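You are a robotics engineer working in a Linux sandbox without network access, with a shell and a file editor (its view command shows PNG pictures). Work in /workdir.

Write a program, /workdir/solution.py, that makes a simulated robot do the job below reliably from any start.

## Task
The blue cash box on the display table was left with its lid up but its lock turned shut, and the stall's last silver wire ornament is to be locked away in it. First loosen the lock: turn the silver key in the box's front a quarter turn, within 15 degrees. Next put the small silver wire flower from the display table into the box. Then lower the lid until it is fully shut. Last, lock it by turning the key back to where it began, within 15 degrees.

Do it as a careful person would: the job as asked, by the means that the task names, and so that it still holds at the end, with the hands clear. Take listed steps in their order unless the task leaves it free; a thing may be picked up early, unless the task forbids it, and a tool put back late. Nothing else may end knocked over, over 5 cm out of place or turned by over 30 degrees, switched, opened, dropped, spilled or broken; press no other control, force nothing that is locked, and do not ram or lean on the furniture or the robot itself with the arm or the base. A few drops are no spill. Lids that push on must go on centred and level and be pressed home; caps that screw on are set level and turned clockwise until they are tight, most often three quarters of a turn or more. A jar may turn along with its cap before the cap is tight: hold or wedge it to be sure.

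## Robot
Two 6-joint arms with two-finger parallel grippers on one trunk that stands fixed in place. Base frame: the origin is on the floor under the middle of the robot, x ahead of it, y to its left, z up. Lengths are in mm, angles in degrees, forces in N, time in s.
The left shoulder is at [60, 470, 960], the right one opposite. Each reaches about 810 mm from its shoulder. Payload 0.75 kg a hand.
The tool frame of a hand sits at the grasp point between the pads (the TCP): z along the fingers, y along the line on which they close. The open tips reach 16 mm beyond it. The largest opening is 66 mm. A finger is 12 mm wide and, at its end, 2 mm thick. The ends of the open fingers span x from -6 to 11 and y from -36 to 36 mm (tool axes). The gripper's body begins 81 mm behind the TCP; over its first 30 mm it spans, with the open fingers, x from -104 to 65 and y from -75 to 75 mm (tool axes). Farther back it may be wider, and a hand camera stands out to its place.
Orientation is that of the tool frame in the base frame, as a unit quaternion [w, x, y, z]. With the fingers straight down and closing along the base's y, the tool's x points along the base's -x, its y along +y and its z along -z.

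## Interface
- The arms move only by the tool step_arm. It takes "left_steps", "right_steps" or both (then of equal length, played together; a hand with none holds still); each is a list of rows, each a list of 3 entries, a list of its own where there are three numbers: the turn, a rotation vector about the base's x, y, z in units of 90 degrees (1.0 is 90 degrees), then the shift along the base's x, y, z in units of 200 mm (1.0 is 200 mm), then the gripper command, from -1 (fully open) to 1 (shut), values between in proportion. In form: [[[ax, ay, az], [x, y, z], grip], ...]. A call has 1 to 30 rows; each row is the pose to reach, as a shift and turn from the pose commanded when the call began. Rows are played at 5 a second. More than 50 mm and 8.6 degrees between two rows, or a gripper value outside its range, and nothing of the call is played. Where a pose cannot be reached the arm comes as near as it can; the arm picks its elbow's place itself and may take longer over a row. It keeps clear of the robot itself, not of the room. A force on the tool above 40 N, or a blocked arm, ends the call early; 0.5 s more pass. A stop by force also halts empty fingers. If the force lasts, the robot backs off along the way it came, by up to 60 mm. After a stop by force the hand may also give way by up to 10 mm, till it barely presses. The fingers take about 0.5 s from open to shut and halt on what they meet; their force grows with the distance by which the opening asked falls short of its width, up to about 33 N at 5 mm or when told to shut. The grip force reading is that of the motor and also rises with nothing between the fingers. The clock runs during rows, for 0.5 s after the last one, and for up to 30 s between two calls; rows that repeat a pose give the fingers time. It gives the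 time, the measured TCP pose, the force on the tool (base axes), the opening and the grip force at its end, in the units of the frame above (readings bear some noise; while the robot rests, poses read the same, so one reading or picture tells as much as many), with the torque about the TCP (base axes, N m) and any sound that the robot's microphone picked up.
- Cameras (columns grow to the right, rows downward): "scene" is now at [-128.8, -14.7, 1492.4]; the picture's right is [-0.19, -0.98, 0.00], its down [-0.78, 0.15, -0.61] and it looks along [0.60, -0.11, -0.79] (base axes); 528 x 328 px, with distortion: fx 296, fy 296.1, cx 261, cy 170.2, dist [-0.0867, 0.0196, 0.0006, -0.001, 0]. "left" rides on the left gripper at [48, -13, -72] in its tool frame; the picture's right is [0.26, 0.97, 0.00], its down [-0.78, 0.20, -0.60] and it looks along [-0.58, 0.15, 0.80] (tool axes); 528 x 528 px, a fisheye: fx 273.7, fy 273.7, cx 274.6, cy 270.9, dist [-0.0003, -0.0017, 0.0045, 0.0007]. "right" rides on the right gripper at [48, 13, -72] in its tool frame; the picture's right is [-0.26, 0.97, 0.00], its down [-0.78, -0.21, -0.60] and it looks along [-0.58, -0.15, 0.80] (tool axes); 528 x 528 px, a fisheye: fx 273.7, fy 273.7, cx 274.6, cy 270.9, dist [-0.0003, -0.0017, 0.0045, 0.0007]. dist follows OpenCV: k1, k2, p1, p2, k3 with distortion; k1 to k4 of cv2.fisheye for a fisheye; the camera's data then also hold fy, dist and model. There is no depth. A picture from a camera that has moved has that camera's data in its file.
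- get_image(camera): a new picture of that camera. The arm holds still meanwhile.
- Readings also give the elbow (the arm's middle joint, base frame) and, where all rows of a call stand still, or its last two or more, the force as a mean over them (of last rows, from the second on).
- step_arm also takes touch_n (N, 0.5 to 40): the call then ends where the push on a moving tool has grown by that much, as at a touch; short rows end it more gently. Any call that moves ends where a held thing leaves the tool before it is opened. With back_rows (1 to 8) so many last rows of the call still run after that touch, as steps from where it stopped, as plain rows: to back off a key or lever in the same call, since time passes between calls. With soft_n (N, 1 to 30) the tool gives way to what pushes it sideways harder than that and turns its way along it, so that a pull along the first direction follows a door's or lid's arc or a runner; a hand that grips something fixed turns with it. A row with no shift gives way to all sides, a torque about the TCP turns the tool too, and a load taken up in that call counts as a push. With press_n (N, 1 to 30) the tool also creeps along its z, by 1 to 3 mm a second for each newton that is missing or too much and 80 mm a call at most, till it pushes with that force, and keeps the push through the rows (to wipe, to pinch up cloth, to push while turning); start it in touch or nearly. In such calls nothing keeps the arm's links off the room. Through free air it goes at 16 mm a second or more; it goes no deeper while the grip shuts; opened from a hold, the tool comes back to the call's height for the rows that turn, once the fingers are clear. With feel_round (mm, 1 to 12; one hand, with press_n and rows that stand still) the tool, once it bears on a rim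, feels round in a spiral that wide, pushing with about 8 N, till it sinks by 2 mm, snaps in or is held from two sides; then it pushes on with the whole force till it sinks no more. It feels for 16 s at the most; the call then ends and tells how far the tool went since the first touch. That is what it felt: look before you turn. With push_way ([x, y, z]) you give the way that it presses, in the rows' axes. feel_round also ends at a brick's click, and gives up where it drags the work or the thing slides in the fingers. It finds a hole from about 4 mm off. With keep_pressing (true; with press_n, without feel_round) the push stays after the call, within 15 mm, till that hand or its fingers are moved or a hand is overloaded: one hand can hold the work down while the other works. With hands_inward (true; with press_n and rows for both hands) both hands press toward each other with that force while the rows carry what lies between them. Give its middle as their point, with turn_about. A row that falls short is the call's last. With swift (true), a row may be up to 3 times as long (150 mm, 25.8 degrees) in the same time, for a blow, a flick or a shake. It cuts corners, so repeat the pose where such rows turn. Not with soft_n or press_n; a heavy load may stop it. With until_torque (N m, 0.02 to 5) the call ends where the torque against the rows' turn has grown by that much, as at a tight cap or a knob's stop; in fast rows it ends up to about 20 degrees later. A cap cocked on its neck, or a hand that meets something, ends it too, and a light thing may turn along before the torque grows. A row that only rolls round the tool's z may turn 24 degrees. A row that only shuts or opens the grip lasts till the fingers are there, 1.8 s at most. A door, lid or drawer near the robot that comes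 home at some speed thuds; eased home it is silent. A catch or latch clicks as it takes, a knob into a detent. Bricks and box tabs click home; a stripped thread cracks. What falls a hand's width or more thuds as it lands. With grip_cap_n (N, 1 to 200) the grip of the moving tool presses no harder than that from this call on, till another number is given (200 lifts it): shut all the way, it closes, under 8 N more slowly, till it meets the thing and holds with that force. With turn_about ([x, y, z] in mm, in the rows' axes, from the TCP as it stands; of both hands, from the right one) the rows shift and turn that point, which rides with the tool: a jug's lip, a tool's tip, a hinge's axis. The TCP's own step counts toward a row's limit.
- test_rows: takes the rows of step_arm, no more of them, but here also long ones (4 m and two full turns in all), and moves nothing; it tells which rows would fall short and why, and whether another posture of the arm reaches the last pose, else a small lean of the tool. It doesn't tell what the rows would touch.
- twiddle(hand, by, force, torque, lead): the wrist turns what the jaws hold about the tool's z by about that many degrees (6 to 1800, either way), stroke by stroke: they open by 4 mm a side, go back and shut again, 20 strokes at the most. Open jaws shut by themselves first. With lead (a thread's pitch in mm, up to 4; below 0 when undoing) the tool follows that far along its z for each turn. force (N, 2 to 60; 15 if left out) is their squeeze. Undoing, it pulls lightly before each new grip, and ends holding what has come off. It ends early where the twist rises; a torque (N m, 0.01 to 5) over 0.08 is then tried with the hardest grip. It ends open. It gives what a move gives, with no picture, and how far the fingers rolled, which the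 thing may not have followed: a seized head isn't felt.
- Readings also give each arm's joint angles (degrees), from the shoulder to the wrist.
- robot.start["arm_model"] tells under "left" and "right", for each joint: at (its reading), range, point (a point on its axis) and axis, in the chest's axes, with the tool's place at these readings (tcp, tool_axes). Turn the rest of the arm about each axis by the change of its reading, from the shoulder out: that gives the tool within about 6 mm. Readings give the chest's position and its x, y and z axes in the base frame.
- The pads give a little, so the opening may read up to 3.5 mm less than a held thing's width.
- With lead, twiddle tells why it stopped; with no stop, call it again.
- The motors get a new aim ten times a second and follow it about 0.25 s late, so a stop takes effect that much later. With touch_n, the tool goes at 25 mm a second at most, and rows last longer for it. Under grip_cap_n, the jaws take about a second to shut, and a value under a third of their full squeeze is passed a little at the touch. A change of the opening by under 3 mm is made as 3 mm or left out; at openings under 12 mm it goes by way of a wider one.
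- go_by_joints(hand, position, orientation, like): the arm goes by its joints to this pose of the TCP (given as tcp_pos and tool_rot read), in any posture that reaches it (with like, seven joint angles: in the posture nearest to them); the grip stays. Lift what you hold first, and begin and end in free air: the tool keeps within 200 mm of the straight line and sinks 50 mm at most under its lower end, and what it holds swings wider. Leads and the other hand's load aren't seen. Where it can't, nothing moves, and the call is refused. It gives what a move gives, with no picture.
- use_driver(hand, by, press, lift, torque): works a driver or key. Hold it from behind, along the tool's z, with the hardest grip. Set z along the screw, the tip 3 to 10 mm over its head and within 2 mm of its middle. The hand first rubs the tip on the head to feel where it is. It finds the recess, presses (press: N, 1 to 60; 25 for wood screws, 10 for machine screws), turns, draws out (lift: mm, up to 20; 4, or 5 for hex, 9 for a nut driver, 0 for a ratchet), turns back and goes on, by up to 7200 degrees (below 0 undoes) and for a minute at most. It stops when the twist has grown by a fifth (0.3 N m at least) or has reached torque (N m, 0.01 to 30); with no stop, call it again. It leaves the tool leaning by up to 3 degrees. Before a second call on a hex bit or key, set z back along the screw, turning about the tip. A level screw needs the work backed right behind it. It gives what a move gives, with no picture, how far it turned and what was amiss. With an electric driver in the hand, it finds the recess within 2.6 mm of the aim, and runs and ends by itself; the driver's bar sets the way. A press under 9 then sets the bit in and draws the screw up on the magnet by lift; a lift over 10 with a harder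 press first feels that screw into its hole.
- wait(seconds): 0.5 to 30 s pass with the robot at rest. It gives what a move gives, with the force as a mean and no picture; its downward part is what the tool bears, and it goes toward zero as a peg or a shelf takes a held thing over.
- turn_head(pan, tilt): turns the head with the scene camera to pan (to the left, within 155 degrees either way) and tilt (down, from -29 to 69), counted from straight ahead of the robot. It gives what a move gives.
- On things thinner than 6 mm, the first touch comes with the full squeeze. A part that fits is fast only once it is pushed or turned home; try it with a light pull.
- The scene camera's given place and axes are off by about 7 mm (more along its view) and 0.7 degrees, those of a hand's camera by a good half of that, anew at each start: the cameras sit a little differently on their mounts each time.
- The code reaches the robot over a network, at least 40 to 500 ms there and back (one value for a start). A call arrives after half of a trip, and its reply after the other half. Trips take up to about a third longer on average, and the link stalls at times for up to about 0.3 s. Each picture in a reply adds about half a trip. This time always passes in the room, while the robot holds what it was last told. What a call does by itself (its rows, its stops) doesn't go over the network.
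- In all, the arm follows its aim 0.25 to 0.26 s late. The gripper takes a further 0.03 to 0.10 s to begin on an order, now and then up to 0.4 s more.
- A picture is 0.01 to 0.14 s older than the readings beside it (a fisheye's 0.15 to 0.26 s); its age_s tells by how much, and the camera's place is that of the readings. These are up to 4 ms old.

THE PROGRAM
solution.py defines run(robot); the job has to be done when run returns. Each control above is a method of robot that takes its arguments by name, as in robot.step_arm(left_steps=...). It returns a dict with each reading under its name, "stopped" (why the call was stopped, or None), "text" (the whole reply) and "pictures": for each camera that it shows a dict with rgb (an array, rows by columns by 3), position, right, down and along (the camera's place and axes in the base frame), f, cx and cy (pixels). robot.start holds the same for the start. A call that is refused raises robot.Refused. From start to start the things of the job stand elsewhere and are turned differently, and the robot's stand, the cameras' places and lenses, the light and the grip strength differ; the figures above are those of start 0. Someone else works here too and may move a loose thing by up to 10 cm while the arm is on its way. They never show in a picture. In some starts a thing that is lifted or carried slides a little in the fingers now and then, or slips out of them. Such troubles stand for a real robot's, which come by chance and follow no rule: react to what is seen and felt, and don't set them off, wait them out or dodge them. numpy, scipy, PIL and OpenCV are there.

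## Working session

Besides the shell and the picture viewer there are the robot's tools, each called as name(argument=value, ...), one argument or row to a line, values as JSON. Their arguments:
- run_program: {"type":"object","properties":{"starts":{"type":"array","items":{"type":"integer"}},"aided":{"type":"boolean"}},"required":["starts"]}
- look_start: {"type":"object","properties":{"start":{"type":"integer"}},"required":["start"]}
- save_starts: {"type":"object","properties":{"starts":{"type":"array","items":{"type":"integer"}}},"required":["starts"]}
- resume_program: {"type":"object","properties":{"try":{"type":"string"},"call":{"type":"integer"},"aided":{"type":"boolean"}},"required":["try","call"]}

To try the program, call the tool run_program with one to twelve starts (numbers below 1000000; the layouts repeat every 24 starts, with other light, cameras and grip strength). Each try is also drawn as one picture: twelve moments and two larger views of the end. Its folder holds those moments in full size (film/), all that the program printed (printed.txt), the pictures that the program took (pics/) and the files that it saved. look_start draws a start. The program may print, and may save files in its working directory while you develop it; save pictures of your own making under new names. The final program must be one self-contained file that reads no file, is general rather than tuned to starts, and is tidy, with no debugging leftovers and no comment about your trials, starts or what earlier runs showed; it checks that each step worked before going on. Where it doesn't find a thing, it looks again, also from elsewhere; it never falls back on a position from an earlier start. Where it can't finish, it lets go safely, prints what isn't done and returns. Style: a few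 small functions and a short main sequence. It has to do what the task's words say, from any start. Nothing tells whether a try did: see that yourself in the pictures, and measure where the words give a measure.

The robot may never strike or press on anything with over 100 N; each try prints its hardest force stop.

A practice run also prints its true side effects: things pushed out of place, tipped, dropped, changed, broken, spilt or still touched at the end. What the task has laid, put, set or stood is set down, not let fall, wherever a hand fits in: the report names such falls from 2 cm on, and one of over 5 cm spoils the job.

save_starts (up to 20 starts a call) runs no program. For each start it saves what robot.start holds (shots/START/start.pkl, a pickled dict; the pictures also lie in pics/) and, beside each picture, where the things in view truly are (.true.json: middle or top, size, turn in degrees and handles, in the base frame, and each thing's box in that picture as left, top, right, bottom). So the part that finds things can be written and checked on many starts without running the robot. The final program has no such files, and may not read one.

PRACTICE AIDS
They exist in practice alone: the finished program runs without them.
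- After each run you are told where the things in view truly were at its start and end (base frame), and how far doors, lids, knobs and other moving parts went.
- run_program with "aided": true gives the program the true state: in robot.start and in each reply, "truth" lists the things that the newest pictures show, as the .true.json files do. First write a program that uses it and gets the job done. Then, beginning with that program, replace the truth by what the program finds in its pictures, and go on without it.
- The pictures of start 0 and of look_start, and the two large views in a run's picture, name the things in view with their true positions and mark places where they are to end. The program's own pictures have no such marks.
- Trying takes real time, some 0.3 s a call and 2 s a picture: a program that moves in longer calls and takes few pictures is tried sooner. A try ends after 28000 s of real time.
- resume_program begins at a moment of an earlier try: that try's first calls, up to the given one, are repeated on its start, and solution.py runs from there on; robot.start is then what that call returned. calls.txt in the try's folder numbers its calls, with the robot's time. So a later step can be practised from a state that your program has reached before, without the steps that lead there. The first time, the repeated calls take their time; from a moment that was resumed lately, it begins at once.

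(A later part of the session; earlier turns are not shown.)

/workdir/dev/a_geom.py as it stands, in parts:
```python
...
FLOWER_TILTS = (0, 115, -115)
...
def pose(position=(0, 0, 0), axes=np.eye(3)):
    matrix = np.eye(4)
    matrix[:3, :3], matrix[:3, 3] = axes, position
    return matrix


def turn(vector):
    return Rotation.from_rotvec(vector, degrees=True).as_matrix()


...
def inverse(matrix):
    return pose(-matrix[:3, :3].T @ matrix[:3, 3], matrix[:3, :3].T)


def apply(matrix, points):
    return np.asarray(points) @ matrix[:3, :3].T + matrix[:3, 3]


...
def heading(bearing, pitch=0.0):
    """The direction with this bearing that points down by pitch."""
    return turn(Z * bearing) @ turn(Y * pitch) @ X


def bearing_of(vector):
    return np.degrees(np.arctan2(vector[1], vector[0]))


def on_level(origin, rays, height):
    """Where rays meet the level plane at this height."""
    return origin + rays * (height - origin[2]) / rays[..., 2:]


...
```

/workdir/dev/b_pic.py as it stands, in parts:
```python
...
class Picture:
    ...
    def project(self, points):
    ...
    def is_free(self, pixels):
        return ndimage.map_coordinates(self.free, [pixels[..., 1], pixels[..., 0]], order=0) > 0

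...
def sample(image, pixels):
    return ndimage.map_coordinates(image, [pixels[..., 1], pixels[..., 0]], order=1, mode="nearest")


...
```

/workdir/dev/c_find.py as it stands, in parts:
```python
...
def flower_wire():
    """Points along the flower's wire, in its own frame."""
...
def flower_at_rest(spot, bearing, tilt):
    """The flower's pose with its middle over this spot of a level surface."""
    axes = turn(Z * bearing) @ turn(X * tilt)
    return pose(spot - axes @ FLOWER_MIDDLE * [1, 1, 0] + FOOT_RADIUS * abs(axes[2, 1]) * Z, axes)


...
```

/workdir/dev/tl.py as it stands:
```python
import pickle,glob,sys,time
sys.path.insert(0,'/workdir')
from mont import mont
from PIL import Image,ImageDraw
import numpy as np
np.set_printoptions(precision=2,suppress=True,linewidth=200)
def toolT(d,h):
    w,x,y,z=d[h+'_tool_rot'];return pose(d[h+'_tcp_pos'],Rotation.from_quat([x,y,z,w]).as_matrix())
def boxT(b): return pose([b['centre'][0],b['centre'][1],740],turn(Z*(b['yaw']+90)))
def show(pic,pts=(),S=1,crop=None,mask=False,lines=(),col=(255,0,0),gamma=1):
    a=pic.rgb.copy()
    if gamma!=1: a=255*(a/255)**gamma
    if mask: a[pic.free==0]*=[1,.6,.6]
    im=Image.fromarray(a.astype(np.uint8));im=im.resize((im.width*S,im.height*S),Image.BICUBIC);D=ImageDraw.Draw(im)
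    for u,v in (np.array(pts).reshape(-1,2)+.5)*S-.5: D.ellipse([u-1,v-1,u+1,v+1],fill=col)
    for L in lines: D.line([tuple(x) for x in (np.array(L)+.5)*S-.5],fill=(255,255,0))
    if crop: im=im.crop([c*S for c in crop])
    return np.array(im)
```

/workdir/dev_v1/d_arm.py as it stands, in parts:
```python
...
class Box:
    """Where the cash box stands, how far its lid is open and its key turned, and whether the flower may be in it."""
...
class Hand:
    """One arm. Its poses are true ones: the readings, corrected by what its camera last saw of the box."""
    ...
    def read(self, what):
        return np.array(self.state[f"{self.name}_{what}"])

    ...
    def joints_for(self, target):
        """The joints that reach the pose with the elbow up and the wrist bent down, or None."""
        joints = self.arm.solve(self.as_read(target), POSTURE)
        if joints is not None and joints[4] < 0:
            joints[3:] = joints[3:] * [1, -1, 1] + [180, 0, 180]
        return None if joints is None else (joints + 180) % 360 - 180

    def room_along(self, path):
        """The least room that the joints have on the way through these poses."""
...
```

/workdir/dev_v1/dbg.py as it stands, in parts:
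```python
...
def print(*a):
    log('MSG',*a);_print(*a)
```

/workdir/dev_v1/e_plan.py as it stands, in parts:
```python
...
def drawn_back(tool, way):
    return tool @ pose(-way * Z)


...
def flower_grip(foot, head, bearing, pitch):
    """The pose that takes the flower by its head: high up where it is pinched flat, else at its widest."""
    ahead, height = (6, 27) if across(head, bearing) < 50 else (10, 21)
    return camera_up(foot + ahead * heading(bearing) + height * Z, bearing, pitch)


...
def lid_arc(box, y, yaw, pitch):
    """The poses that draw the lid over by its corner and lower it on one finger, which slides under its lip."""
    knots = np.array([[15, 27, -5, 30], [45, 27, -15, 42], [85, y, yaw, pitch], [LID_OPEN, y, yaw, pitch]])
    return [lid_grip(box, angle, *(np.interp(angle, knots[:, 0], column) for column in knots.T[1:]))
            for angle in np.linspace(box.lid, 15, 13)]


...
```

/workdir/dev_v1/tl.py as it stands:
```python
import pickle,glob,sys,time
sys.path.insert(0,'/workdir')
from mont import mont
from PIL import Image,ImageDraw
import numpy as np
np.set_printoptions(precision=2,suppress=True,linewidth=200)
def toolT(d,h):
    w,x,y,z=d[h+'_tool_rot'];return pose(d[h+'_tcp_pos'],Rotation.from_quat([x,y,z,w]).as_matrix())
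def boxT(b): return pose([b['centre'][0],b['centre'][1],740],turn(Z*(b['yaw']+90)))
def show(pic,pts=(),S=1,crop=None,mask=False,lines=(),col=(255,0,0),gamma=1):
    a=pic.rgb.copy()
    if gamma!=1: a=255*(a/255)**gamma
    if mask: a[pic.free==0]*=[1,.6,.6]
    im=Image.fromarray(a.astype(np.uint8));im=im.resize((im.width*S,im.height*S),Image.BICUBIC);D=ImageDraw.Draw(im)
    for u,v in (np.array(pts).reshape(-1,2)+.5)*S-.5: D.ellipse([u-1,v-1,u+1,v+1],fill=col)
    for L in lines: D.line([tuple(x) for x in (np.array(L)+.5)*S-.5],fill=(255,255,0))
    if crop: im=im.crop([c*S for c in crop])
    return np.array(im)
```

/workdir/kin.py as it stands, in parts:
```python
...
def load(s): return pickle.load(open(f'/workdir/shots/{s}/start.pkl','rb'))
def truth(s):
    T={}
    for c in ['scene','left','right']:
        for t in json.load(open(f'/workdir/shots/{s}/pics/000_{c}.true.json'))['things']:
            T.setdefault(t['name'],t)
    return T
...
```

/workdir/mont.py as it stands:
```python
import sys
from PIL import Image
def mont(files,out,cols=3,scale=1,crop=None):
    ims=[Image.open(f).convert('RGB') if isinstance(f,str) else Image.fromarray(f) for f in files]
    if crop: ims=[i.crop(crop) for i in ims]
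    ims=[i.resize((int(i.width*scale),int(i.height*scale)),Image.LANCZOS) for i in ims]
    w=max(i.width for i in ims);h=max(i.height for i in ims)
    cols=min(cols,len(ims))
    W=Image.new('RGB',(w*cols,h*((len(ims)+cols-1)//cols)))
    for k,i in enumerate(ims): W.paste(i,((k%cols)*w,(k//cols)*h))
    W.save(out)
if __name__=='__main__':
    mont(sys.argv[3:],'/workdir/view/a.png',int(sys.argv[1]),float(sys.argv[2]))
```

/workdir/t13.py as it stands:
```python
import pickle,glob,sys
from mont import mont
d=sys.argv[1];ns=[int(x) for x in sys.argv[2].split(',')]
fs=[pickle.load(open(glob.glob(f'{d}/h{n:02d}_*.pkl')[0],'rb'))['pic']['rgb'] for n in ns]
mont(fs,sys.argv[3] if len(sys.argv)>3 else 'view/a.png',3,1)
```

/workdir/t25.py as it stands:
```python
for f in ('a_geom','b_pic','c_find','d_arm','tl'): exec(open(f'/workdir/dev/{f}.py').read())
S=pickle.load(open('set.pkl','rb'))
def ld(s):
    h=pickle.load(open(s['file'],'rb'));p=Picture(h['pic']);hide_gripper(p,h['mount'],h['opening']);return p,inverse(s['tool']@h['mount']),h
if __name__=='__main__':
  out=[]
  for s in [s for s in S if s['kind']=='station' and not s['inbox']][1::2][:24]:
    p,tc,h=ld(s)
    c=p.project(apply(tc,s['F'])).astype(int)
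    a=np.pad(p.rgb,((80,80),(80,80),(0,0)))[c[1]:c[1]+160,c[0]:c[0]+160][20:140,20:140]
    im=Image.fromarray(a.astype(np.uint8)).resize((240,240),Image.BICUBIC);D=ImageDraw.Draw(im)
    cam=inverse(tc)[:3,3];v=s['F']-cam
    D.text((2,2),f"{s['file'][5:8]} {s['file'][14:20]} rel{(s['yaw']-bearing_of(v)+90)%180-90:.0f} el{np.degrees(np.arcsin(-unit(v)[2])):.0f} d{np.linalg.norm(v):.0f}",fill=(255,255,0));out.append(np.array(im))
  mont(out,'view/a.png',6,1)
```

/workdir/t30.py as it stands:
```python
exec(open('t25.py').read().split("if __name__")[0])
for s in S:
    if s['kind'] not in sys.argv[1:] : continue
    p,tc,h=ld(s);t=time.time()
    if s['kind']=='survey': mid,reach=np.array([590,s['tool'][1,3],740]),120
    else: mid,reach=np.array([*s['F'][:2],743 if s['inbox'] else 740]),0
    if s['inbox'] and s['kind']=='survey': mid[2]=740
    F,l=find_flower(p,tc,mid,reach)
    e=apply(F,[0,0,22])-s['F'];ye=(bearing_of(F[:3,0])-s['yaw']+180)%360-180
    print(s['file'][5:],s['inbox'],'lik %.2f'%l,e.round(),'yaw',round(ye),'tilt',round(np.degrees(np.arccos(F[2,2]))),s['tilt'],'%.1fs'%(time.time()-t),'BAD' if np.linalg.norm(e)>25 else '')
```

```bash
cd /workdir; python3 t30.py station grip
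```

```text
015_start1/h07_right.pkl False lik 0.82 [-27.  19.   0.] yaw 2 tilt 0 0 0.1s BAD
015_start1/h08_right.pkl False lik 0.42 [ 22. -14.   0.] yaw 150 tilt 0 0 0.1s BAD
015_start1/h16_right.pkl False lik 0.64 [15.  4.  0.] yaw -8 tilt 0 0 0.1s 
015_start17/h07_right.pkl False lik 0.85 [ 3. -4. -0.] yaw -2 tilt 0 0 0.1s 
015_start17/h08_right.pkl False lik 0.87 [ 3. -3. -0.] yaw -2 tilt 0 0 0.1s 
015_start17/h13_right.pkl True lik 0.72 [1. 1. 1.] yaw -2 tilt 0 0 0.1s 
016_start48/h07_right.pkl False lik 0.76 [ 5. -6.  0.] yaw -1 tilt 0 0 0.1s 
016_start48/h08_right.pkl False lik 0.80 [ 3. -5.  0.] yaw -1 tilt 0 0 0.1s 
016_start48/h09_right.pkl False lik 0.86 [ 2. -4.  0.] yaw -1 tilt 0 0 0.1s 
016_start48/h13_right.pkl False lik 0.85 [ 4. -5.  0.] yaw -1 tilt 0 0 0.1s 
016_start48/h14_right.pkl False lik 0.87 [ 4. -4.  0.] yaw -1 tilt 0 0 0.1s 
016_start50/h07_right.pkl False lik 0.87 [-1.  0.  0.] yaw -3 tilt 0 0 0.1s 
016_start50/h08_right.pkl False lik 0.84 [ 0. -1.  0.] yaw -3 tilt 0 0 0.1s 
016_start50/h13_right.pkl True lik 0.69 [-2.  0.  1.] yaw 0 tilt 0 0 0.1s 
016_start51/h07_right.pkl False lik 0.85 [ 2. -5. -0.] yaw -4 tilt 0 0 0.1s /workdir/t30.py:10: RuntimeWarning: invalid value encountered in arccos
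  print(s['file'][5:],s['inbox'],'lik %.2f'%l,e.round(),'yaw',round(ye),'tilt',round(np.degrees(np.arccos(F[2,2]))),s['tilt'],'%.1fs'%(time.time()-t),'BAD' if np.linalg.norm(e)>25 else '')
Traceback (most recent call last):
  File "/workdir/t30.py", line 10, in <module>
    print(s['file'][5:],s['inbox'],'lik %.2f'%l,e.round(),'yaw',round(ye),'tilt',round(np.degrees(np.arccos(F[2,2]))),s['tilt'],'%.1fs'%(time.time()-t),'BAD' if np.linalg.norm(e)>25 else '')
                                                                                 ~~~~~^^^^^^^^^^^^^^^^^^^^^^^^^^^^^^^
ValueError: cannot convert float NaN to integer
```

```bash
cd /workdir; sed -i 's/np.arccos(F\[2,2\])/np.arccos(np.clip(F[2,2],-1,1))/' t30.py; python3 t30.py survey | tail -n +13; python3 t30.py station grip | tail -n +16; python3 t13.py runs/015_start1 6,7,8,9,11,16
```

```text
016_start50/h06_right.pkl False lik 0.82 [1. 0. 0.] yaw 0 tilt 0 0 2.0s 
016_start51/h06_right.pkl False lik 0.85 [ 3. -0.  0.] yaw 0 tilt 0 0 2.1s 
016_start51/h12_right.pkl True lik 0.50 [ -97. -212.   -2.] yaw -130 tilt 0 0 2.0s BAD
016_start51/h13_right.pkl True lik 0.58 [ -60. -347.   -2.] yaw -149 tilt 0 0 2.1s BAD
016_start51/h14_right.pkl True lik 0.72 [ 2.  3. -2.] yaw 12 tilt 0 0 1.9s 
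016_start51/h18_right.pkl True lik 0.49 [-29. -80.  -2.] yaw -176 tilt 0 0 1.9s BAD
016_start51/h19_right.pkl True lik 0.61 [ -61. -348.   -2.] yaw -153 tilt 0 0 1.9s BAD
016_start51/h20_right.pkl True lik 0.73 [ 3.  3. -2.] yaw 16 tilt 0 0 1.9s 
016_start52/h10_right.pkl False lik 0.80 [-0.  2.  0.] yaw -2 tilt 0 0 1.8s 
016_start52/h14_right.pkl False lik 0.83 [-1.  1.  0.] yaw -1 tilt 0 0 1.8s 
016_start53/h06_right.pkl False lik 0.79 [ 2. -1. -0.] yaw -2 tilt 0 0 1.9s 
016_start53/h10_right.pkl False lik 0.76 [ 2. -0. -0.] yaw -1 tilt 0 0 1.9s 
016_start54/h06_right.pkl False lik 0.81 [ 4. -2. -0.] yaw -2 tilt 0 0 1.9s 
016_start54/h10_right.pkl True lik 0.47 [  -9. -315.    9.] yaw 163 tilt 0 115 1.8s BAD
016_start54/h11_right.pkl True lik 0.44 [  50. -344.    9.] yaw -97 tilt 0 115 1.9s BAD
016_start54/h12_right.pkl True lik 0.52 [  -8. -136.    9.] yaw -29 tilt 0 115 1.9s BAD
016_start54/h16_right.pkl True lik 0.44 [  -8. -316.    9.] yaw 159 tilt 0 115 2.0s BAD
016_start54/h17_right.pkl True lik 0.45 [ -13. -321.    9.] yaw 159 tilt 0 115 1.9s BAD
016_start54/h18_right.pkl True lik 0.50 [  -4. -323.    9.] yaw -171 tilt 0 115 2.0s BAD
016_start55/h06_right.pkl False lik 0.72 [ 4. -3.  0.] yaw -164 tilt 0 0 2.3s 
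016_start56/h06_right.pkl False lik 0.84 [ 1. -1. -0.] yaw 0 tilt 0 0 2.2s 
016_start56/h09_right.pkl False lik 0.83 [-1. -2.  0.] yaw 0 tilt 0 0 2.3s 
016_start57/h06_right.pkl False lik 0.82 [ 1. -1.  0.] yaw 1 tilt 0 0 2.2s 
016_start57/h11_right.pkl True lik 0.54 [ -17. -310.   -2.] yaw 159 tilt 0 0 2.1s BAD
016_start57/h12_right.pkl True lik 0.48 [   6. -131.  -15.] yaw 114 tilt 115 0 2.0s BAD
016_start57/h13_right.pkl True lik 0.67 [-2.  3. -2.] yaw 167 tilt 0 0 2.1s 
016_start57/h16_right.pkl True lik 0.54 [ -16. -309.   -2.] yaw 159 tilt 0 0 2.2s BAD
016_start57/h17_right.pkl True lik 0.47 [ -22. -305.   -2.] yaw 136 tilt 0 0 2.1s BAD
016_start57/h18_right.pkl True lik 0.64 [-2.  2. -2.] yaw 173 tilt 0 0 2.2s 
016_start58/h06_right.pkl False lik 0.87 [ 2. -0.  0.] yaw 1 tilt 0 0 2.1s 
016_start58/h09_right.pkl False lik 0.78 [3. 1. 0.] yaw 0 tilt 0 0 2.0s 
016_start60/h06_right.pkl False lik 0.76 [1. 2. 0.] yaw -175 tilt 0 0 1.9s 
016_start60/h12_right.pkl True lik 0.68 [ 2. -5. -2.] yaw 24 tilt 0 0 1.9s 
016_start60/h13_right.pkl True lik 0.51 [-116.  -64.   -2.] yaw 42 tilt 0 0 2.1s BAD
016_start60/h14_right.pkl True lik 0.79 [ 4.  4. -2.] yaw -10 tilt 0 0 2.1s 
016_start60/h18_right.pkl True lik 0.73 [ 2.  3. -2.] yaw 1 tilt 0 0 2.2s 
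016_start60/h19_right.pkl True lik 0.50 [ -80. -254.   -2.] yaw 17 tilt 0 0 2.2s BAD
016_start60/h20_right.pkl True lik 0.81 [ 4.  4. -2.] yaw -6 tilt 0 0 2.1s 
016_start71/h08_right.pkl False lik 0.80 [1. 3. 0.] yaw -1 tilt 0 0 2.0s 
016_start71/h12_right.pkl False lik 0.85 [2. 3. 0.] yaw -6 tilt 0 0 2.0s 
016_start71/h16_right.pkl False lik 0.83 [2. 3. 0.] yaw 1 tilt 0 0 1.9s 
016_start51/h08_right.pkl False lik 0.86 [ 3. -6. -0.] yaw 0 tilt 0 0 0.1s 
016_start51/h09_right.pkl False lik 0.85 [ 3. -4. -0.] yaw 0 tilt 0 0 0.1s 
016_start52/h11_right.pkl False lik 0.69 [ -7.  -2. -13.] yaw -159 tilt 115 0 0.1s 
016_start52/h12_right.pkl False lik 0.67 [-11.  -1.   0.] yaw -5 tilt 0 0 0.1s 
016_start52/h13_right.pkl False lik 0.76 [-5. -6.  0.] yaw -13 tilt 0 0 0.1s 
016_start52/h15_right.pkl False lik 0.82 [-5. -1.  0.] yaw -1 tilt 0 0 0.1s 
016_start52/h16_right.pkl False lik 0.82 [-1. -5.  0.] yaw -5 tilt 0 0 0.1s 
016_start52/h21_right.pkl True lik 0.78 [-5.  1.  1.] yaw 170 tilt 0 0 0.1s 
016_start53/h07_right.pkl False lik 0.87 [-2. -4. -0.] yaw -2 tilt 0 0 0.1s 
016_start53/h08_right.pkl False lik 0.86 [ 0. -3. -0.] yaw -2 tilt 0 0 0.1s 
016_start53/h11_right.pkl False lik 0.76 [-2. -1. -0.] yaw -1 tilt 0 0 0.1s 
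016_start53/h12_right.pkl False lik 0.77 [ 1. -1. -0.] yaw -1 tilt 0 0 0.1s 
016_start53/h17_right.pkl True lik 0.79 [4. 3. 1.] yaw -2 tilt 0 0 0.1s 
016_start54/h07_right.pkl False lik 0.87 [ 1. -2.  0.] yaw 2 tilt 0 0 0.1s 
016_start54/h08_right.pkl False lik 0.88 [ 4. -1.  0.] yaw 2 tilt 0 0 0.1s 
016_start54/h09_right.pkl False lik 0.87 [ 2. -1.  0.] yaw 2 tilt 0 0 0.1s 
016_start55/h07_right.pkl False lik 0.84 [ 6. -3.  0.] yaw 2 tilt 0 0 0.1s 
016_start55/h08_right.pkl False lik 0.85 [ 6. -3.  0.] yaw 2 tilt 0 0 0.1s 
016_start55/h13_right.pkl True lik 0.67 [1. 1. 1.] yaw -5 tilt 0 0 0.1s 
016_start56/h07_right.pkl False lik 0.84 [-1.  0. -0.] yaw 0 tilt 0 0 0.1s 
016_start56/h08_right.pkl False lik 0.60 [-7. 12. -0.] yaw 117 tilt 0 0 0.1s 
016_start56/h10_right.pkl False lik 0.89 [ 4. -4.  0.] yaw 0 tilt 0 0 0.1s 
016_start56/h11_right.pkl False lik 0.87 [ 4. -4.  0.] yaw 0 tilt 0 0 0.1s 
016_start56/h12_right.pkl False lik 0.84 [2. 0. 0.] yaw 0 tilt 0 0 0.1s 
016_start56/h16_right.pkl True lik 0.74 [0. 2. 1.] yaw -4 tilt 0 0 0.1s 
016_start57/h07_right.pkl False lik 0.76 [ 6. -4.  0.] yaw -3 tilt 0 0 0.1s 
016_start57/h08_right.pkl False lik 0.83 [ 5. -3.  0.] yaw -3 tilt 0 0 0.1s 
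016_start57/h09_right.pkl False lik 0.86 [ 4. -3.  0.] yaw -3 tilt 0 0 0.1s 
016_start58/h07_right.pkl False lik 0.66 [-36. -11. -13.] yaw -168 tilt 115 0 0.1s BAD
016_start58/h08_right.pkl False lik 0.68 [ 5. -1.  0.] yaw 4 tilt 0 0 0.1s 
016_start58/h10_right.pkl False lik 0.81 [1. 1. 0.] yaw 0 tilt 0 0 0.1s 
016_start58/h11_right.pkl False lik 0.85 [0. 2. 0.] yaw 0 tilt 0 0 0.1s 
016_start58/h12_right.pkl False lik 0.81 [-1.  3.  0.] yaw 0 tilt 0 0 0.1s 
016_start58/h16_right.pkl True lik 0.80 [0. 1. 1.] yaw -1 tilt 0 0 0.1s 
016_start60/h07_right.pkl False lik 0.78 [-2. -1.  0.] yaw 1 tilt 0 0 0.1s 
016_start60/h08_right.pkl False lik 0.84 [ 2. -3.  0.] yaw 1 tilt 0 0 0.1s 
016_start60/h09_right.pkl False lik 0.86 [ 3. -2.  0.] yaw 1 tilt 0 0 0.1s 
016_start71/h03_right.pkl False lik 0.86 [-10.   9.   0.] yaw -1 tilt 0 0 0.1s 
016_start71/h07_right.pkl False lik 0.61 [5. 3. 0.] yaw 21 tilt 0 0 0.1s 
016_start71/h09_right.pkl False lik 0.85 [2. 4. 0.] yaw -1 tilt 0 0 0.1s 
016_start71/h10_right.pkl False lik 0.85 [1. 4. 0.] yaw -5 tilt 0 0 0.1s 
016_start71/h11_right.pkl False lik 0.85 [0. 3. 0.] yaw -1 tilt 0 0 0.1s 
016_start71/h13_right.pkl False lik 0.86 [2. 3. 0.] yaw -2 tilt 0 0 0.1s 
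016_start71/h14_right.pkl False lik 0.88 [2. 3. 0.] yaw -3 tilt 0 0 0.1s 
016_start71/h17_right.pkl False lik 0.86 [2. 4. 0.] yaw -3 tilt 0 0 0.1s 
016_start71/h18_right.pkl False lik 0.85 [1. 3. 0.] yaw 1 tilt 0 0 0.1s 
```

View /workdir/view/a.png

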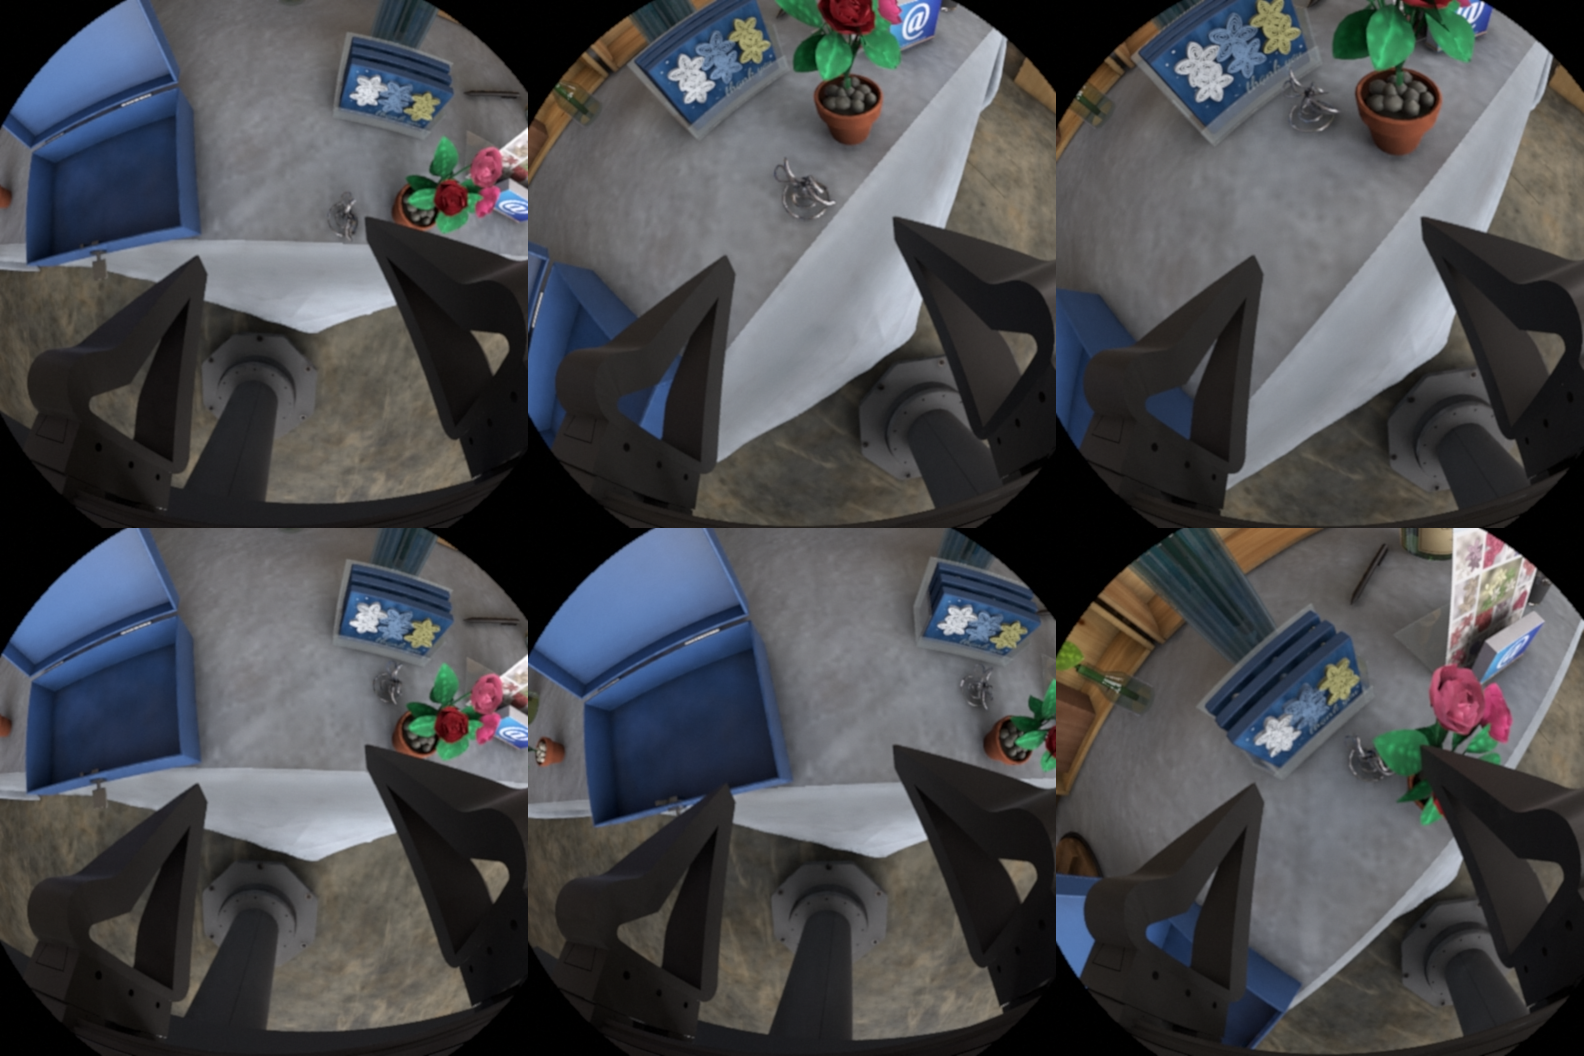

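```bash
cd /workdir; cat > t31.py <<'E'
exec(open('t25.py').read().split("if __name__")[0])
print(cv2.__version__)
OPT={}
def wire_map(picture, to_camera, spot, reach):
    pixels = picture.project(apply(to_camera, spot + np.mgrid[-reach:reach + 1, -reach:reach + 1, 0:1].T[0]))
    light = np.clip(60 * np.log(sample(picture.sharp, pixels) / 8 + 1), 0, 255).astype(np.uint8)
    line = np.clip((cv2.absdiff(light, cv2.medianBlur(light, OPT['k'])) - 2.0) / 8, 0, 1)
    if OPT['col']: line*=~ndimage.binary_dilation(sample(picture.colour,pixels)>0.3,iterations=2)
    return cv2.GaussianBlur((line * picture.is_free(pixels)).astype(np.float32), (0, 0), 1.0)
def match_flower(picture, to_camera, spot, reach, bearings, tilts):
    half, camera, wire = 44, inverse(to_camera)[:3, 3], flower_wire()
    level = spot + 12 * Z
    image, fits = wire_map(picture, to_camera, level, reach + half), []
    for tilt in tilts:
        for bearing in bearings:
            shadow = on_level(camera, apply(flower_at_rest(spot, bearing, tilt), wire) - camera, level[2])
            columns, rows = np.clip(np.rint(shadow - level + half).astype(int), 0, 2 * half).T[:2]
            model = np.zeros((2 * half + 1, 2 * half + 1), np.float32)
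            model[rows, columns] = 1
            t=cv2.GaussianBlur(model, (0, 0), 1.3)
            if OPT['m']:
                m=(cv2.distanceTransform((model==0).astype(np.uint8),cv2.DIST_L2,3)<OPT['m']).astype(np.float32);n=m.sum()
                t=(t-t.sum()/n)*m;t/=np.linalg.norm(t)
                c=lambda a,b:cv2.matchTemplate(a,b,cv2.TM_CCORR)
                scores=c(image,t)/np.sqrt(c(image**2,m)-c(image,m)**2/n+OPT['e']*n)
            else: scores = cv2.matchTemplate(image, t, cv2.TM_CCOEFF_NORMED)
            _, likeness, _, place = cv2.minMaxLoc(scores)
            fits.append((likeness, spot + np.append(np.subtract(place, reach), 0), bearing, tilt))
    return max(fits, key=lambda fit: fit[0])
L=[(s,*ld(s)) for s in S if s['kind']=='survey' and (not s['inbox'] and ('015_start1/' in s['file'] or 'h06' in s['file']) or s['file'][-19:-10] in('t51/h19','t60/h13') or any(k in s['file'] for k in('51/h19','60/h13','57/h11','48/h18')))]
for o in [dict(k=9,col=1,m=0),dict(k=9,col=1,m=7,e=.005),dict(k=9,col=1,m=11,e=.005),dict(k=7,col=1,m=9,e=.005)]:
    OPT=o;T=[];Fa=[]
    for s,p,tc,h in L:
        mid=np.array([590,s['tool'][1,3],740]);F=np.array([*s['F'][:2],740])
        fits=[match_flower(p,tc,mid+[x,y,0],30,range(0,360,15),FLOWER_TILTS) for x in(-60,0,60,120) for y in(-120,-60,0,60)]
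        fa=max([f for f in fits if np.linalg.norm(f[1]-F)>30],key=lambda f:f[0]);Fa.append(match_flower(p,tc,fa[1],4,fa[2]+np.arange(-12,13,4),[fa[3]])[0])
        if not s['inbox']: T.append(match_flower(p,tc,F,10,s['yaw']+np.arange(-12,13,4),[0])[0])
    print(o,'\n',np.array(T),'\n',np.array(Fa))
E
python3 t31.py
```

```text
4.12.0
{'k': 9, 'col': 1, 'm': 0} 
 [0.79 0.74 0.7  0.6  0.68 0.72 0.81 0.73 0.82 0.84 0.78 0.8  0.7  0.84 0.81 0.86 0.76] 
 [0.63 0.64 0.62 0.53 0.64 0.62 0.67 0.68 0.69 0.65 0.5  0.7  0.65 0.58 0.64 0.65 0.65 0.66 0.64 0.68 0.65]
{'k': 9, 'col': 1, 'm': 7, 'e': 0.005} 
 [0.66 0.62 0.58 0.49 0.52 0.6  0.68 0.54 0.7  0.74 0.64 0.67 0.52 0.72 0.68 0.76 0.6 ] 
 [0.52 0.52 0.56 0.39 0.53 0.56 0.54 0.57 0.56 0.57 0.41 0.57 0.56 0.5  0.55 0.56 0.54 0.55 0.54 0.57 0.59]
{'k': 9, 'col': 1, 'm': 11, 'e': 0.005} 
 [0.7  0.65 0.61 0.55 0.58 0.64 0.73 0.62 0.74 0.77 0.69 0.72 0.59 0.77 0.73 0.79 0.67] 
 [0.56 0.56 0.57 0.35 0.57 0.57 0.6  0.61 0.6  0.59 0.37 0.62 0.59 0.51 0.58 0.58 0.58 0.59 0.55 0.6  0.6 ]
{'k': 7, 'col': 1, 'm': 9, 'e': 0.005} 
 [0.68 0.61 0.58 0.5  0.53 0.61 0.72 0.65 0.69 0.73 0.66 0.72 0.57 0.77 0.73 0.76 0.68] 
 [0.51 0.52 0.53 0.31 0.53 0.54 0.55 0.57 0.55 0.56 0.3  0.57 0.56 0.49 0.52 0.55 0.55 0.55 0.52 0.56 0.6 ]
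```

```bash
cd /workdir; cat > t32.py <<'E'
for f in ('a_geom','b_pic','c_find','d_arm','e_plan'): exec(open(f'/workdir/dev_v1/{f}.py').read())
exec(open('dev/tl.py').read())
from kin import load,truth
np.set_printoptions(precision=0)
class R: pass
rs=np.random.RandomState(0)
def tr(f,*a):
    try: return f(*a)
    except Failure as e: return None
for s in range(24):
    r=R();r.start=load(s);T=truth(s)
    B=boxT(T['cash box'])@pose(-3*X);line=''
    for k in range(4):
        while 1:
            a=rs.uniform(0,360);b=pose(heading(a)*rs.uniform(40,100))@B@pose(axes=turn(Z*rs.uniform(-12,12)))
            if apply(b,[[-85,125,0],[-85,-125,0]])[:,0].min()>465: break
        box=Box(r);box.pose=b
        L,Rr=Hand(r,'left',box),Hand(r,'right',box)
        foot=np.array([*T['wire flower']['centre'][:2],740]);grip=flower_grip(foot,0,0,50)
        rl=tr(plan_release,Rr,box,grip,foot,18);k1=tr(plan_key,[L,Rr],box,0,90);k2=tr(plan_key,[L,Rr],box,90,0);ld=tr(plan_lid,L,box)
        line+=f" | {b[0,3]:.0f},{b[1,3]:.0f},{bearing_of(b[:3,0]):.0f} "+(f'gap{rl[1]:.0f}' if rl else 'NOREL')+('' if k1 and k2 else ' NOKEY')+('' if ld else ' NOLID')
    print(s,B[:2,3],round(bearing_of(B[:3,0])),foot[:2],line,flush=True)
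E
time python3 t32.py
```

```text
0 [588.  56.] 30 [ 524. -147.]  | 624,78,38 gap8 NOLID | 609,-8,37 gap1 NOLID | 646,110,21 NOREL | 655,32,28 gap1 NOLID
1 [566. 123.] 10 [ 526. -170.]  | 579,172,14 NOREL | 565,191,4 NOREL | 591,163,14 NOREL | 600,163,7 NOREL
2 [583.  94.] 20 [ 587. -133.]  | 603,53,28 gap1 | 664,150,19 NOREL | 659,83,26 NOREL | 638,108,11 gap12
3 [579.  59.] 24 [ 533. -164.]  | 641,100,34 NOREL | 660,61,18 gap8 NOLID | 596,155,23 NOREL | 626,-9,19 gap1 NOLID
4 [579.  73.] 10 [ 554. -190.]  | 604,15,19 gap1 | 637,80,14 gap6 | 617,117,12 gap8 | 607,-4,0 gap1 NOLID
5 [583. 144.] 20 [620. -60.]  | 656,104,32 NOREL | 638,218,12 NOREL | 609,75,18 gap1 | 657,178,19 NOREL
6 [575.  86.] 15 [ 594. -158.]  | 600,54,12 gap1 | 624,104,3 gap7 NOLID | 590,35,11 gap1 | 649,50,4 gap1 NOLID
7 [583.  94.] 20 [588. -95.]  | 623,160,22 NOREL | 621,183,26 NOREL | 645,118,15 NOREL | 627,101,24 gap7
8 [583.  94.] 20 [ 569. -119.]  | 636,91,24 gap7 | 621,26,29 gap1 NOLID | 661,70,13 gap7 NOLID | 662,67,14 gap7 NOLID
9 [590. 102.] 18 [559. -94.]  | 606,171,7 NOREL | 607,165,15 NOREL | 621,67,18 gap1 | 646,163,16 NOREL
10 [583.  94.] 20 [ 524. -152.]  | 646,131,22 NOREL | 639,80,14 gap7 | 616,118,30 NOREL | 675,81,16 NOREL NOLID
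11 [583.  94.] 20 [ 527. -146.]  | 636,81,31 gap8 | 665,62,23 gap8 NOLID | 624,53,28 gap1 NOLID | 642,173,19 NOREL
12 [591. 108.] 34 [ 527. -147.]  | 649,176,27 NOREL | 654,33,45 gap10 NOLID | 662,60,30 gap10 NOLID | 647,140,28 NOREL
13 [583. 144.] 20 [ 557. -111.]  | 612,176,25 NOREL | 669,150,12 NOREL NOLID | 623,166,24 NOREL | 637,80,14 gap6
14 [583.  94.] 20 [ 564. -121.]  | 613,126,15 gap8 | 620,173,9 NOREL | 646,127,15 NOREL | 647,108,20 NOREL
15 [583.  94.] 20 [ 542. -121.]  | 627,140,31 NOREL | 619,181,21 NOREL | 587,16,14 gap1 | 630,168,31 NOREL
16 [565. 146.] 12 [530. -74.]  | 606,61,20 gap1 | 607,212,10 NOREL | 625,172,6 NOREL | 643,203,21 NOREL
17 [583.  94.] 20 [ 528. -153.]  | 593,148,11 gap12 | 630,98,23 gap8 | 681,78,18 NOREL NOLID | 624,161,20 NOREL
18 [583.  94.] 20 [ 597. -115.]  | 627,91,27 gap7 | 628,10,9 gap1 NOLID | 681,85,30 NOREL NOLID | 660,154,14 NOREL
19 [579. 154.] 24 [569. -99.]  | 621,116,21 gap10 | 611,213,19 NOREL | 608,108,24 gap6 | 652,126,33 NOREL
20 [583. 126.] 30 [ 539. -134.]  | 663,95,35 NOREL NOLID | 681,107,29 NOREL NOLID | 635,151,22 NOREL | 635,88,31 gap8
21 [571. 108.] 14 [552. -86.]  | 572,179,9 gap13 | 624,125,13 gap12 | 619,145,20 NOREL | 588,166,18 NOREL
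22 [583. 144.] 20 [592. -64.]  | 636,94,15 gap8 | 664,160,8 NOREL NOLID | 638,178,9 NOREL | 595,189,22 NOREL
23 [638.  95.] 33 [ 609. -102.]  | 717,97,35 NOREL NOKEY NOLID | 609,12,33 gap1 NOLID | 594,171,23 NOREL | 684,124,31 NOREL
real	2m7.966s
user	2m7.534s
sys	0m0.173s
```

```bash
cd /workdir; cat > moves.py <<'E'
import glob,pickle,numpy as np,sys
for d in sorted(sum((glob.glob(f'runs/{a}*') for a in sys.argv[1:]),[])):
    last={};out=[]
    for fn in sorted(glob.glob(d+'/h*.pkl'),key=lambda f:int(f.split('/h')[-1].split('_')[0])):
        h=pickle.load(open(fn,'rb'))
        if not isinstance(h,dict): continue
        for t in h.get('truth') or []:
            if t['name'] in('cash box','wire flower'):
                c=np.array(t['centre']);k=t['name']
                if k in last and np.linalg.norm(c-last[k][0])>25 and (k=='cash box' or (abs(c[2]-762)<1.5 and abs(last[k][0][2]-762)<1.5)): out.append(f"{k} {fn.split('/')[-1]} t{h.get('time')} {last[k][0][:2]}{last[k][1]}->{c[:2]}{t['yaw']}")
                last[k]=(c,t['yaw'])
    if out: print(d,out)
E
python3 moves.py 0; grep -n "locate" runs/016_start71/printed.txt | head; grep -n -i "moved" runs/01*/printed.txt | cut -c1-160| head -20
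```

```text
runs/009_start8 ['wire flower h03_right.pkl t19.9 [ 569. -119.]74.0->[ 572. -183.]78.0']
runs/015_start1 ['wire flower h07_right.pkl t51.0 [ 526. -170.]5.0->[ 557. -192.]3.0', 'wire flower h08_right.pkl t52.2 [ 557. -192.]3.0->[ 600. -224.]1.0']
runs/016_start52 ['cash box h03_left.pkl t15.8 [582.  74.]-80.0->[619.  51.]-72.0', 'wire flower h14_right.pkl t92.1 [ 554. -190.]-104.0->[ 579. -216.]-64.0']
runs/016_start56 ['wire flower h08_right.pkl t47.9 [ 569. -119.]74.0->[ 542. -166.]85.0']
runs/016_start58 ['wire flower h07_right.pkl t56.5 [ 524. -152.]-94.0->[ 585. -143.]-89.0', 'wire flower h08_right.pkl t58.2 [ 585. -143.]-89.0->[ 617. -138.]-89.0']
runs/016_start71 ['cash box h02_left.pkl t13.0 [641.  98.]-57.0->[706.  70.]-45.0']
3:  locate True (array([654.6,  92.4, 740. ]), np.float64(32.5)) 105.0
14:  locate True (array([720.7,  65.1, 740. ]), np.float64(44.1)) 105.0
23:  locate True (array([720.2,  64.9, 740. ]), np.float64(44.1)) 105.0
60:  locate True (array([719.5,  65.2, 740. ]), np.float64(44.0)) 105.0
90:  locate True (array([719.2,  65.1, 740. ]), np.float64(44.0)) 105.0
122:  locate True (array([719.5,  65.2, 740. ]), np.float64(43.9)) 105.0
runs/015_start1/printed.txt:58:putting the flower in: the flower has been moved
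runs/016_start52/printed.txt:29:unlocking the box: the box has been moved
runs/016_start56/printed.txt:55:putting the flower in: the flower has been moved
runs/016_start58/printed.txt:54:putting the flower in: the flower has been moved
runs/016_start71/printed.txt:18:unlocking the box: the box has been moved
```

```bash
cd /workdir; cat > t33.py <<'E'
for f in ('a_geom','b_pic','c_find','d_arm','e_plan'): exec(open(f'/workdir/dev_v1/{f}.py').read())
exec(open('dev/tl.py').read())
from kin import load,truth
np.set_printoptions(precision=0)
class R: pass
r=R();r.start=load(0)
box=Box(r);L=Hand(r,'left',box);print(L.arm.low,L.arm.high)
for b in ((583,94,20),(624,78,38),(609,-8,37),(660,61,18),(626,-9,19),(649,50,4),(681,85,30),(669,150,12),(703,70,44)):
    box.pose=pose([b[0],b[1],740],turn(Z*b[2]));print(b)
    for w in [(70, -20, 55), (100, -30, 48), (108, -50, 30), (110, -55, 20),(110,-70,20)]:
        arc=lid_arc(box,*w);print('  ',w,np.array([max(-99,L.room_along([a])) for a in [drawn_back(arc[0],100)]+arc]),L.joints_for(arc[0]),L.joints_for(arc[-1]))
E
python3 t33.py; ls runs/016_start50/film
```

```text
[-175. -104.    2. -175. -105. -175.] [175.  70. 178. 175. 126. 175.]
(583, 94, 20)
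   (70, -20, 55) [ 6. -6.  2.  7. 11. 14. 16. 18. 19. 19. 19. 21. 22. 22.] [ 27.  61.  20. -16.  68. -33.] [ 56.  48.  78. -74.  58.  27.]
   (100, -30, 48) [16. 13. 14. 13. 13. 13. 14. 15. 17. 19. 19. 21. 22. 22.] [ 23.  43.  57. -14.  40. -22.] [ 56.  48.  78. -74.  58.  27.]
   (108, -50, 30) [ 2.  2.  1. -1. -3. -1.  4.  9. 14. 19. 19. 21. 22. 22.] [ 17.  36.  77.  57.  13. -69.] [ 56.  48.  78. -74.  58.  27.]
   (110, -55, 20) [ 8.  5.  5.  5.  3. -1.  2.  8. 13. 19. 19. 21. 22. 22.] [  15.   37.   82.  111.   20. -116.] [ 56.  48.  78. -74.  58.  27.]
   (110, -70, 20) [17. 13. 13. 12.  9.  2. -3.  5. 12. 19. 19. 21. 22. 22.] [ 10.  41.  74.  90.  37. -98.] [ 56.  48.  78. -74.  58.  27.]
(624, 78, 38)
   (70, -20, 55) [-99. -99. -99.  -7.  -2.  -1.   0.   0.  -1.  -3.  -3.  -6. -99. -99.] None None
   (100, -30, 48) [ 17.  11.  13.  15.  15.  14.  11.   8.   4.  -3.  -3.  -6. -99. -99.] [ 27.  44.  54. -30.  49.   5.] None
   (108, -50, 30) [  1.   0.   1.   2.   4.  10.  15.  15.   9.  -3.  -3.  -6. -99. -99.] [ 23.  34.  81. -60.  11.  58.] None
   (110, -55, 20) [  4.   1.   2.   3.   4.   8.  13.  18.  10.  -3.  -3.  -6. -99. -99.] [  21.   34.   88. -162.   12.  167.] None
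   (110, -70, 20) [  7.   4.   4.   3.  -4.   1.   8.  16.  12.  -3.  -3.  -6. -99. -99.] [  16.   35.   86.  123.   18. -122.] None
(609, -8, 37)
   (70, -20, 55) [-99 -99 -99 -99 -99 -99 -99 -99 -99 -99 -99 -99 -99 -99] None None
   (100, -30, 48) [  9.   0.   3.   5.   5.  -0. -99. -99. -99. -99. -99. -99. -99. -99.] [ 35.  56.  32. -30.  62.   6.] None
   (108, -50, 30) [  5.   5.   5.   6.   9.  15.  10.   1. -99. -99. -99. -99. -99. -99.] [ 32.  40.  71. -57.  19.  59.] None
   (110, -55, 20) [  5.   2.   3.   4.   6.  11.  14.   5. -99. -99. -99. -99. -99. -99.] [  31.   39.   79. -121.   14.  130.] None
   (110, -70, 20) [  3.   0.   0.   0.  -1.   5.  12.   9. -99. -99. -99. -99. -99. -99.] [  25.   38.   80.  137.   11. -132.] None
(660, 61, 18)
   (70, -20, 55) [-99. -99. -99. -99. -99. -99. -99. -99.  -2.   2.   6.   8.   9.   8.] None [ 51.  62.  50. -67.  58.   9.]
   (100, -30, 48) [ -4. -99. -99. -99.  -4.   0.   2.   3.   3.   2.   6.   8.   9.   8.] None [ 51.  62.  50. -67.  58.   9.]
   (108, -50, 30) [ 6. -1.  6.  6.  4.  4.  8. 12.  8.  2.  6.  8.  9.  8.] [ 18.  62.  29.  24.  32. -34.] [ 51.  62.  50. -67.  58.   9.]
   (110, -55, 20) [ 7.  5.  5.  4.  1. -2.  3.  9. 10.  2.  6.  8.  9.  8.] [ 16.  58.  41.  60.  23. -62.] [ 51.  62.  50. -67.  58.   9.]
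   (110, -70, 20) [ 16. -99.   3.   9.  10.   3.   0.   6.  11.   2.   6.   8.   9.   8.] None [ 51.  62.  50. -67.  58.   9.]
(626, -9, 19)
   (70, -20, 55) [-99 -99 -99 -99 -99 -99 -99 -99 -99 -99 -99 -99 -99 -99] None None
   (100, -30, 48) [ -5. -99. -99. -99. -99. -99. -99. -99. -99. -99. -99. -99. -99. -99.] None None
   (108, -50, 30) [  2.   3.   6.   4.   3.   7.  10.   6.  -2. -99. -99. -99. -99. -99.] [ 25.  57.  38.  11.  25. -20.] None
   (110, -55, 20) [  2.   2.   0.  -1.  -3.   0.   7.   9.   1. -99. -99. -99. -99. -99.] [ 24.  54.  49.  58.  14. -58.] None
   (110, -70, 20) [ 12.   3.   9.   9.   5.  -1.   3.  11.   3. -99. -99. -99. -99. -99.] [ 19.  60.  38.  65.  33. -65.] None
(649, 50, 4)
   (70, -20, 55) [-99. -99. -99. -99. -99. -99. -99.  -2.   6.  10.  13.  13.  14.  15.] None [ 49.  52.  70. -79.  41.  16.]
   (100, -30, 48) [-99. -99. -99. -99. -99. -99.   1.   6.   8.  10.  13.  13.  14.  15.] None [ 49.  52.  70. -79.  41.  16.]
   (108, -50, 30) [  6. -99. -99.  -8.   4.   8.   7.   8.  11.  10.  13.  13.  14.  15.] None [ 49.  52.  70. -79.  41.  16.]
   (110, -55, 20) [ 10. -99. -99.  -0.   8.   5.   2.   5.   9.  10.  13.  13.  14.  15.] None [ 49.  52.  70. -79.  41.  16.]
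   (110, -70, 20) [-99. -99. -99. -99.  -3.   9.   5.   4.   8.  10.  13.  13.  14.  15.] None [ 49.  52.  70. -79.  41.  16.]
(681, 85, 30)
   (70, -20, 55) [-99 -99 -99 -99 -99 -99 -99 -99 -99 -99 -99 -99 -99 -99] None None
   (100, -30, 48) [  3. -99. -99.  -5.   0.   0.  -1.  -3. -99. -99. -99. -99. -99. -99.] None None
   (108, -50, 30) [  1.   5.   3.   2.   2.   7.  12.   9.   1. -99. -99. -99. -99. -99.] [ 17.  51.  50.   7.  19. -15.] None
   (110, -55, 20) [  2.  -0.  -1.  -2.  -4.   1.   8.  11.   4. -99. -99. -99. -99. -99.] [ 16.  49.  59.  76.   9. -76.] None
   (110, -70, 20) [ 11.   9.   8.   7.   4.  -3.   3.  11.   5. -99. -99. -99. -99. -99.] [ 11.  53.  52.  75.  28. -76.] None
(669, 150, 12)
   (70, -20, 55) [-99. -99. -99. -99. -99.  -4.   6.  11.  14.  12.  12.  12.  13.  15.] None [ 42.  46.  82. -86.  41.  26.]
   (100, -30, 48) [ -0. -99. -99.  -7.   4.   9.  12.  12.  12.  12.  12.  12.  13.  15.] None [ 42.  46.  82. -86.  41.  26.]
   (108, -50, 30) [ 13. -99.   2.   9.   9.   5.   3.   5.   8.  12.  12.  12.  13.  15.] None [ 42.  46.  82. -86.  41.  26.]
   (110, -55, 20) [15. -4.  6. 12.  9.  4. -1.  2.  7. 12. 12. 12. 13. 15.] [  6.  67.  23.  59.  41. -62.] [ 42.  46.  82. -86.  41.  26.]
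   (110, -70, 20) [  3. -99. -99.   1.  10.  10.   3.   1.   6.  12.  12.  12.  13.  15.] None [ 42.  46.  82. -86.  41.  26.]
(703, 70, 44)
   (70, -20, 55) [-99 -99 -99 -99 -99 -99 -99 -99 -99 -99 -99 -99 -99 -99] None None
   (100, -30, 48) [ -2. -99. -99. -99. -99. -99. -99. -99. -99. -99. -99. -99. -99. -99.] None None
   (108, -50, 30) [  5.   6.   6.   7.   9.  10.   2. -99. -99. -99. -99. -99. -99. -99.] [ 22.  47.  57. -41.  22.  40.] None
   (110, -55, 20) [  3.  -0.   1.   2.   4.  11.   8. -99. -99. -99. -99. -99. -99. -99.] [ 21.  45.  67. -98.  10. 106.] None
   (110, -70, 20) [  3.  -0.  -1.  -2.  -3.   4.  12.  -1. -99. -99. -99. -99. -99. -99.] [ 16.  45.  67.  99.   9. -95.] None
00_0s.png
01_5s.png
02_24s.png
03_36s.png
04_49s.png
05_61s.png
06_79s.png
07_87s.png
08_106s.png
09_113s.png
10_132s.png
11_146s.png
```

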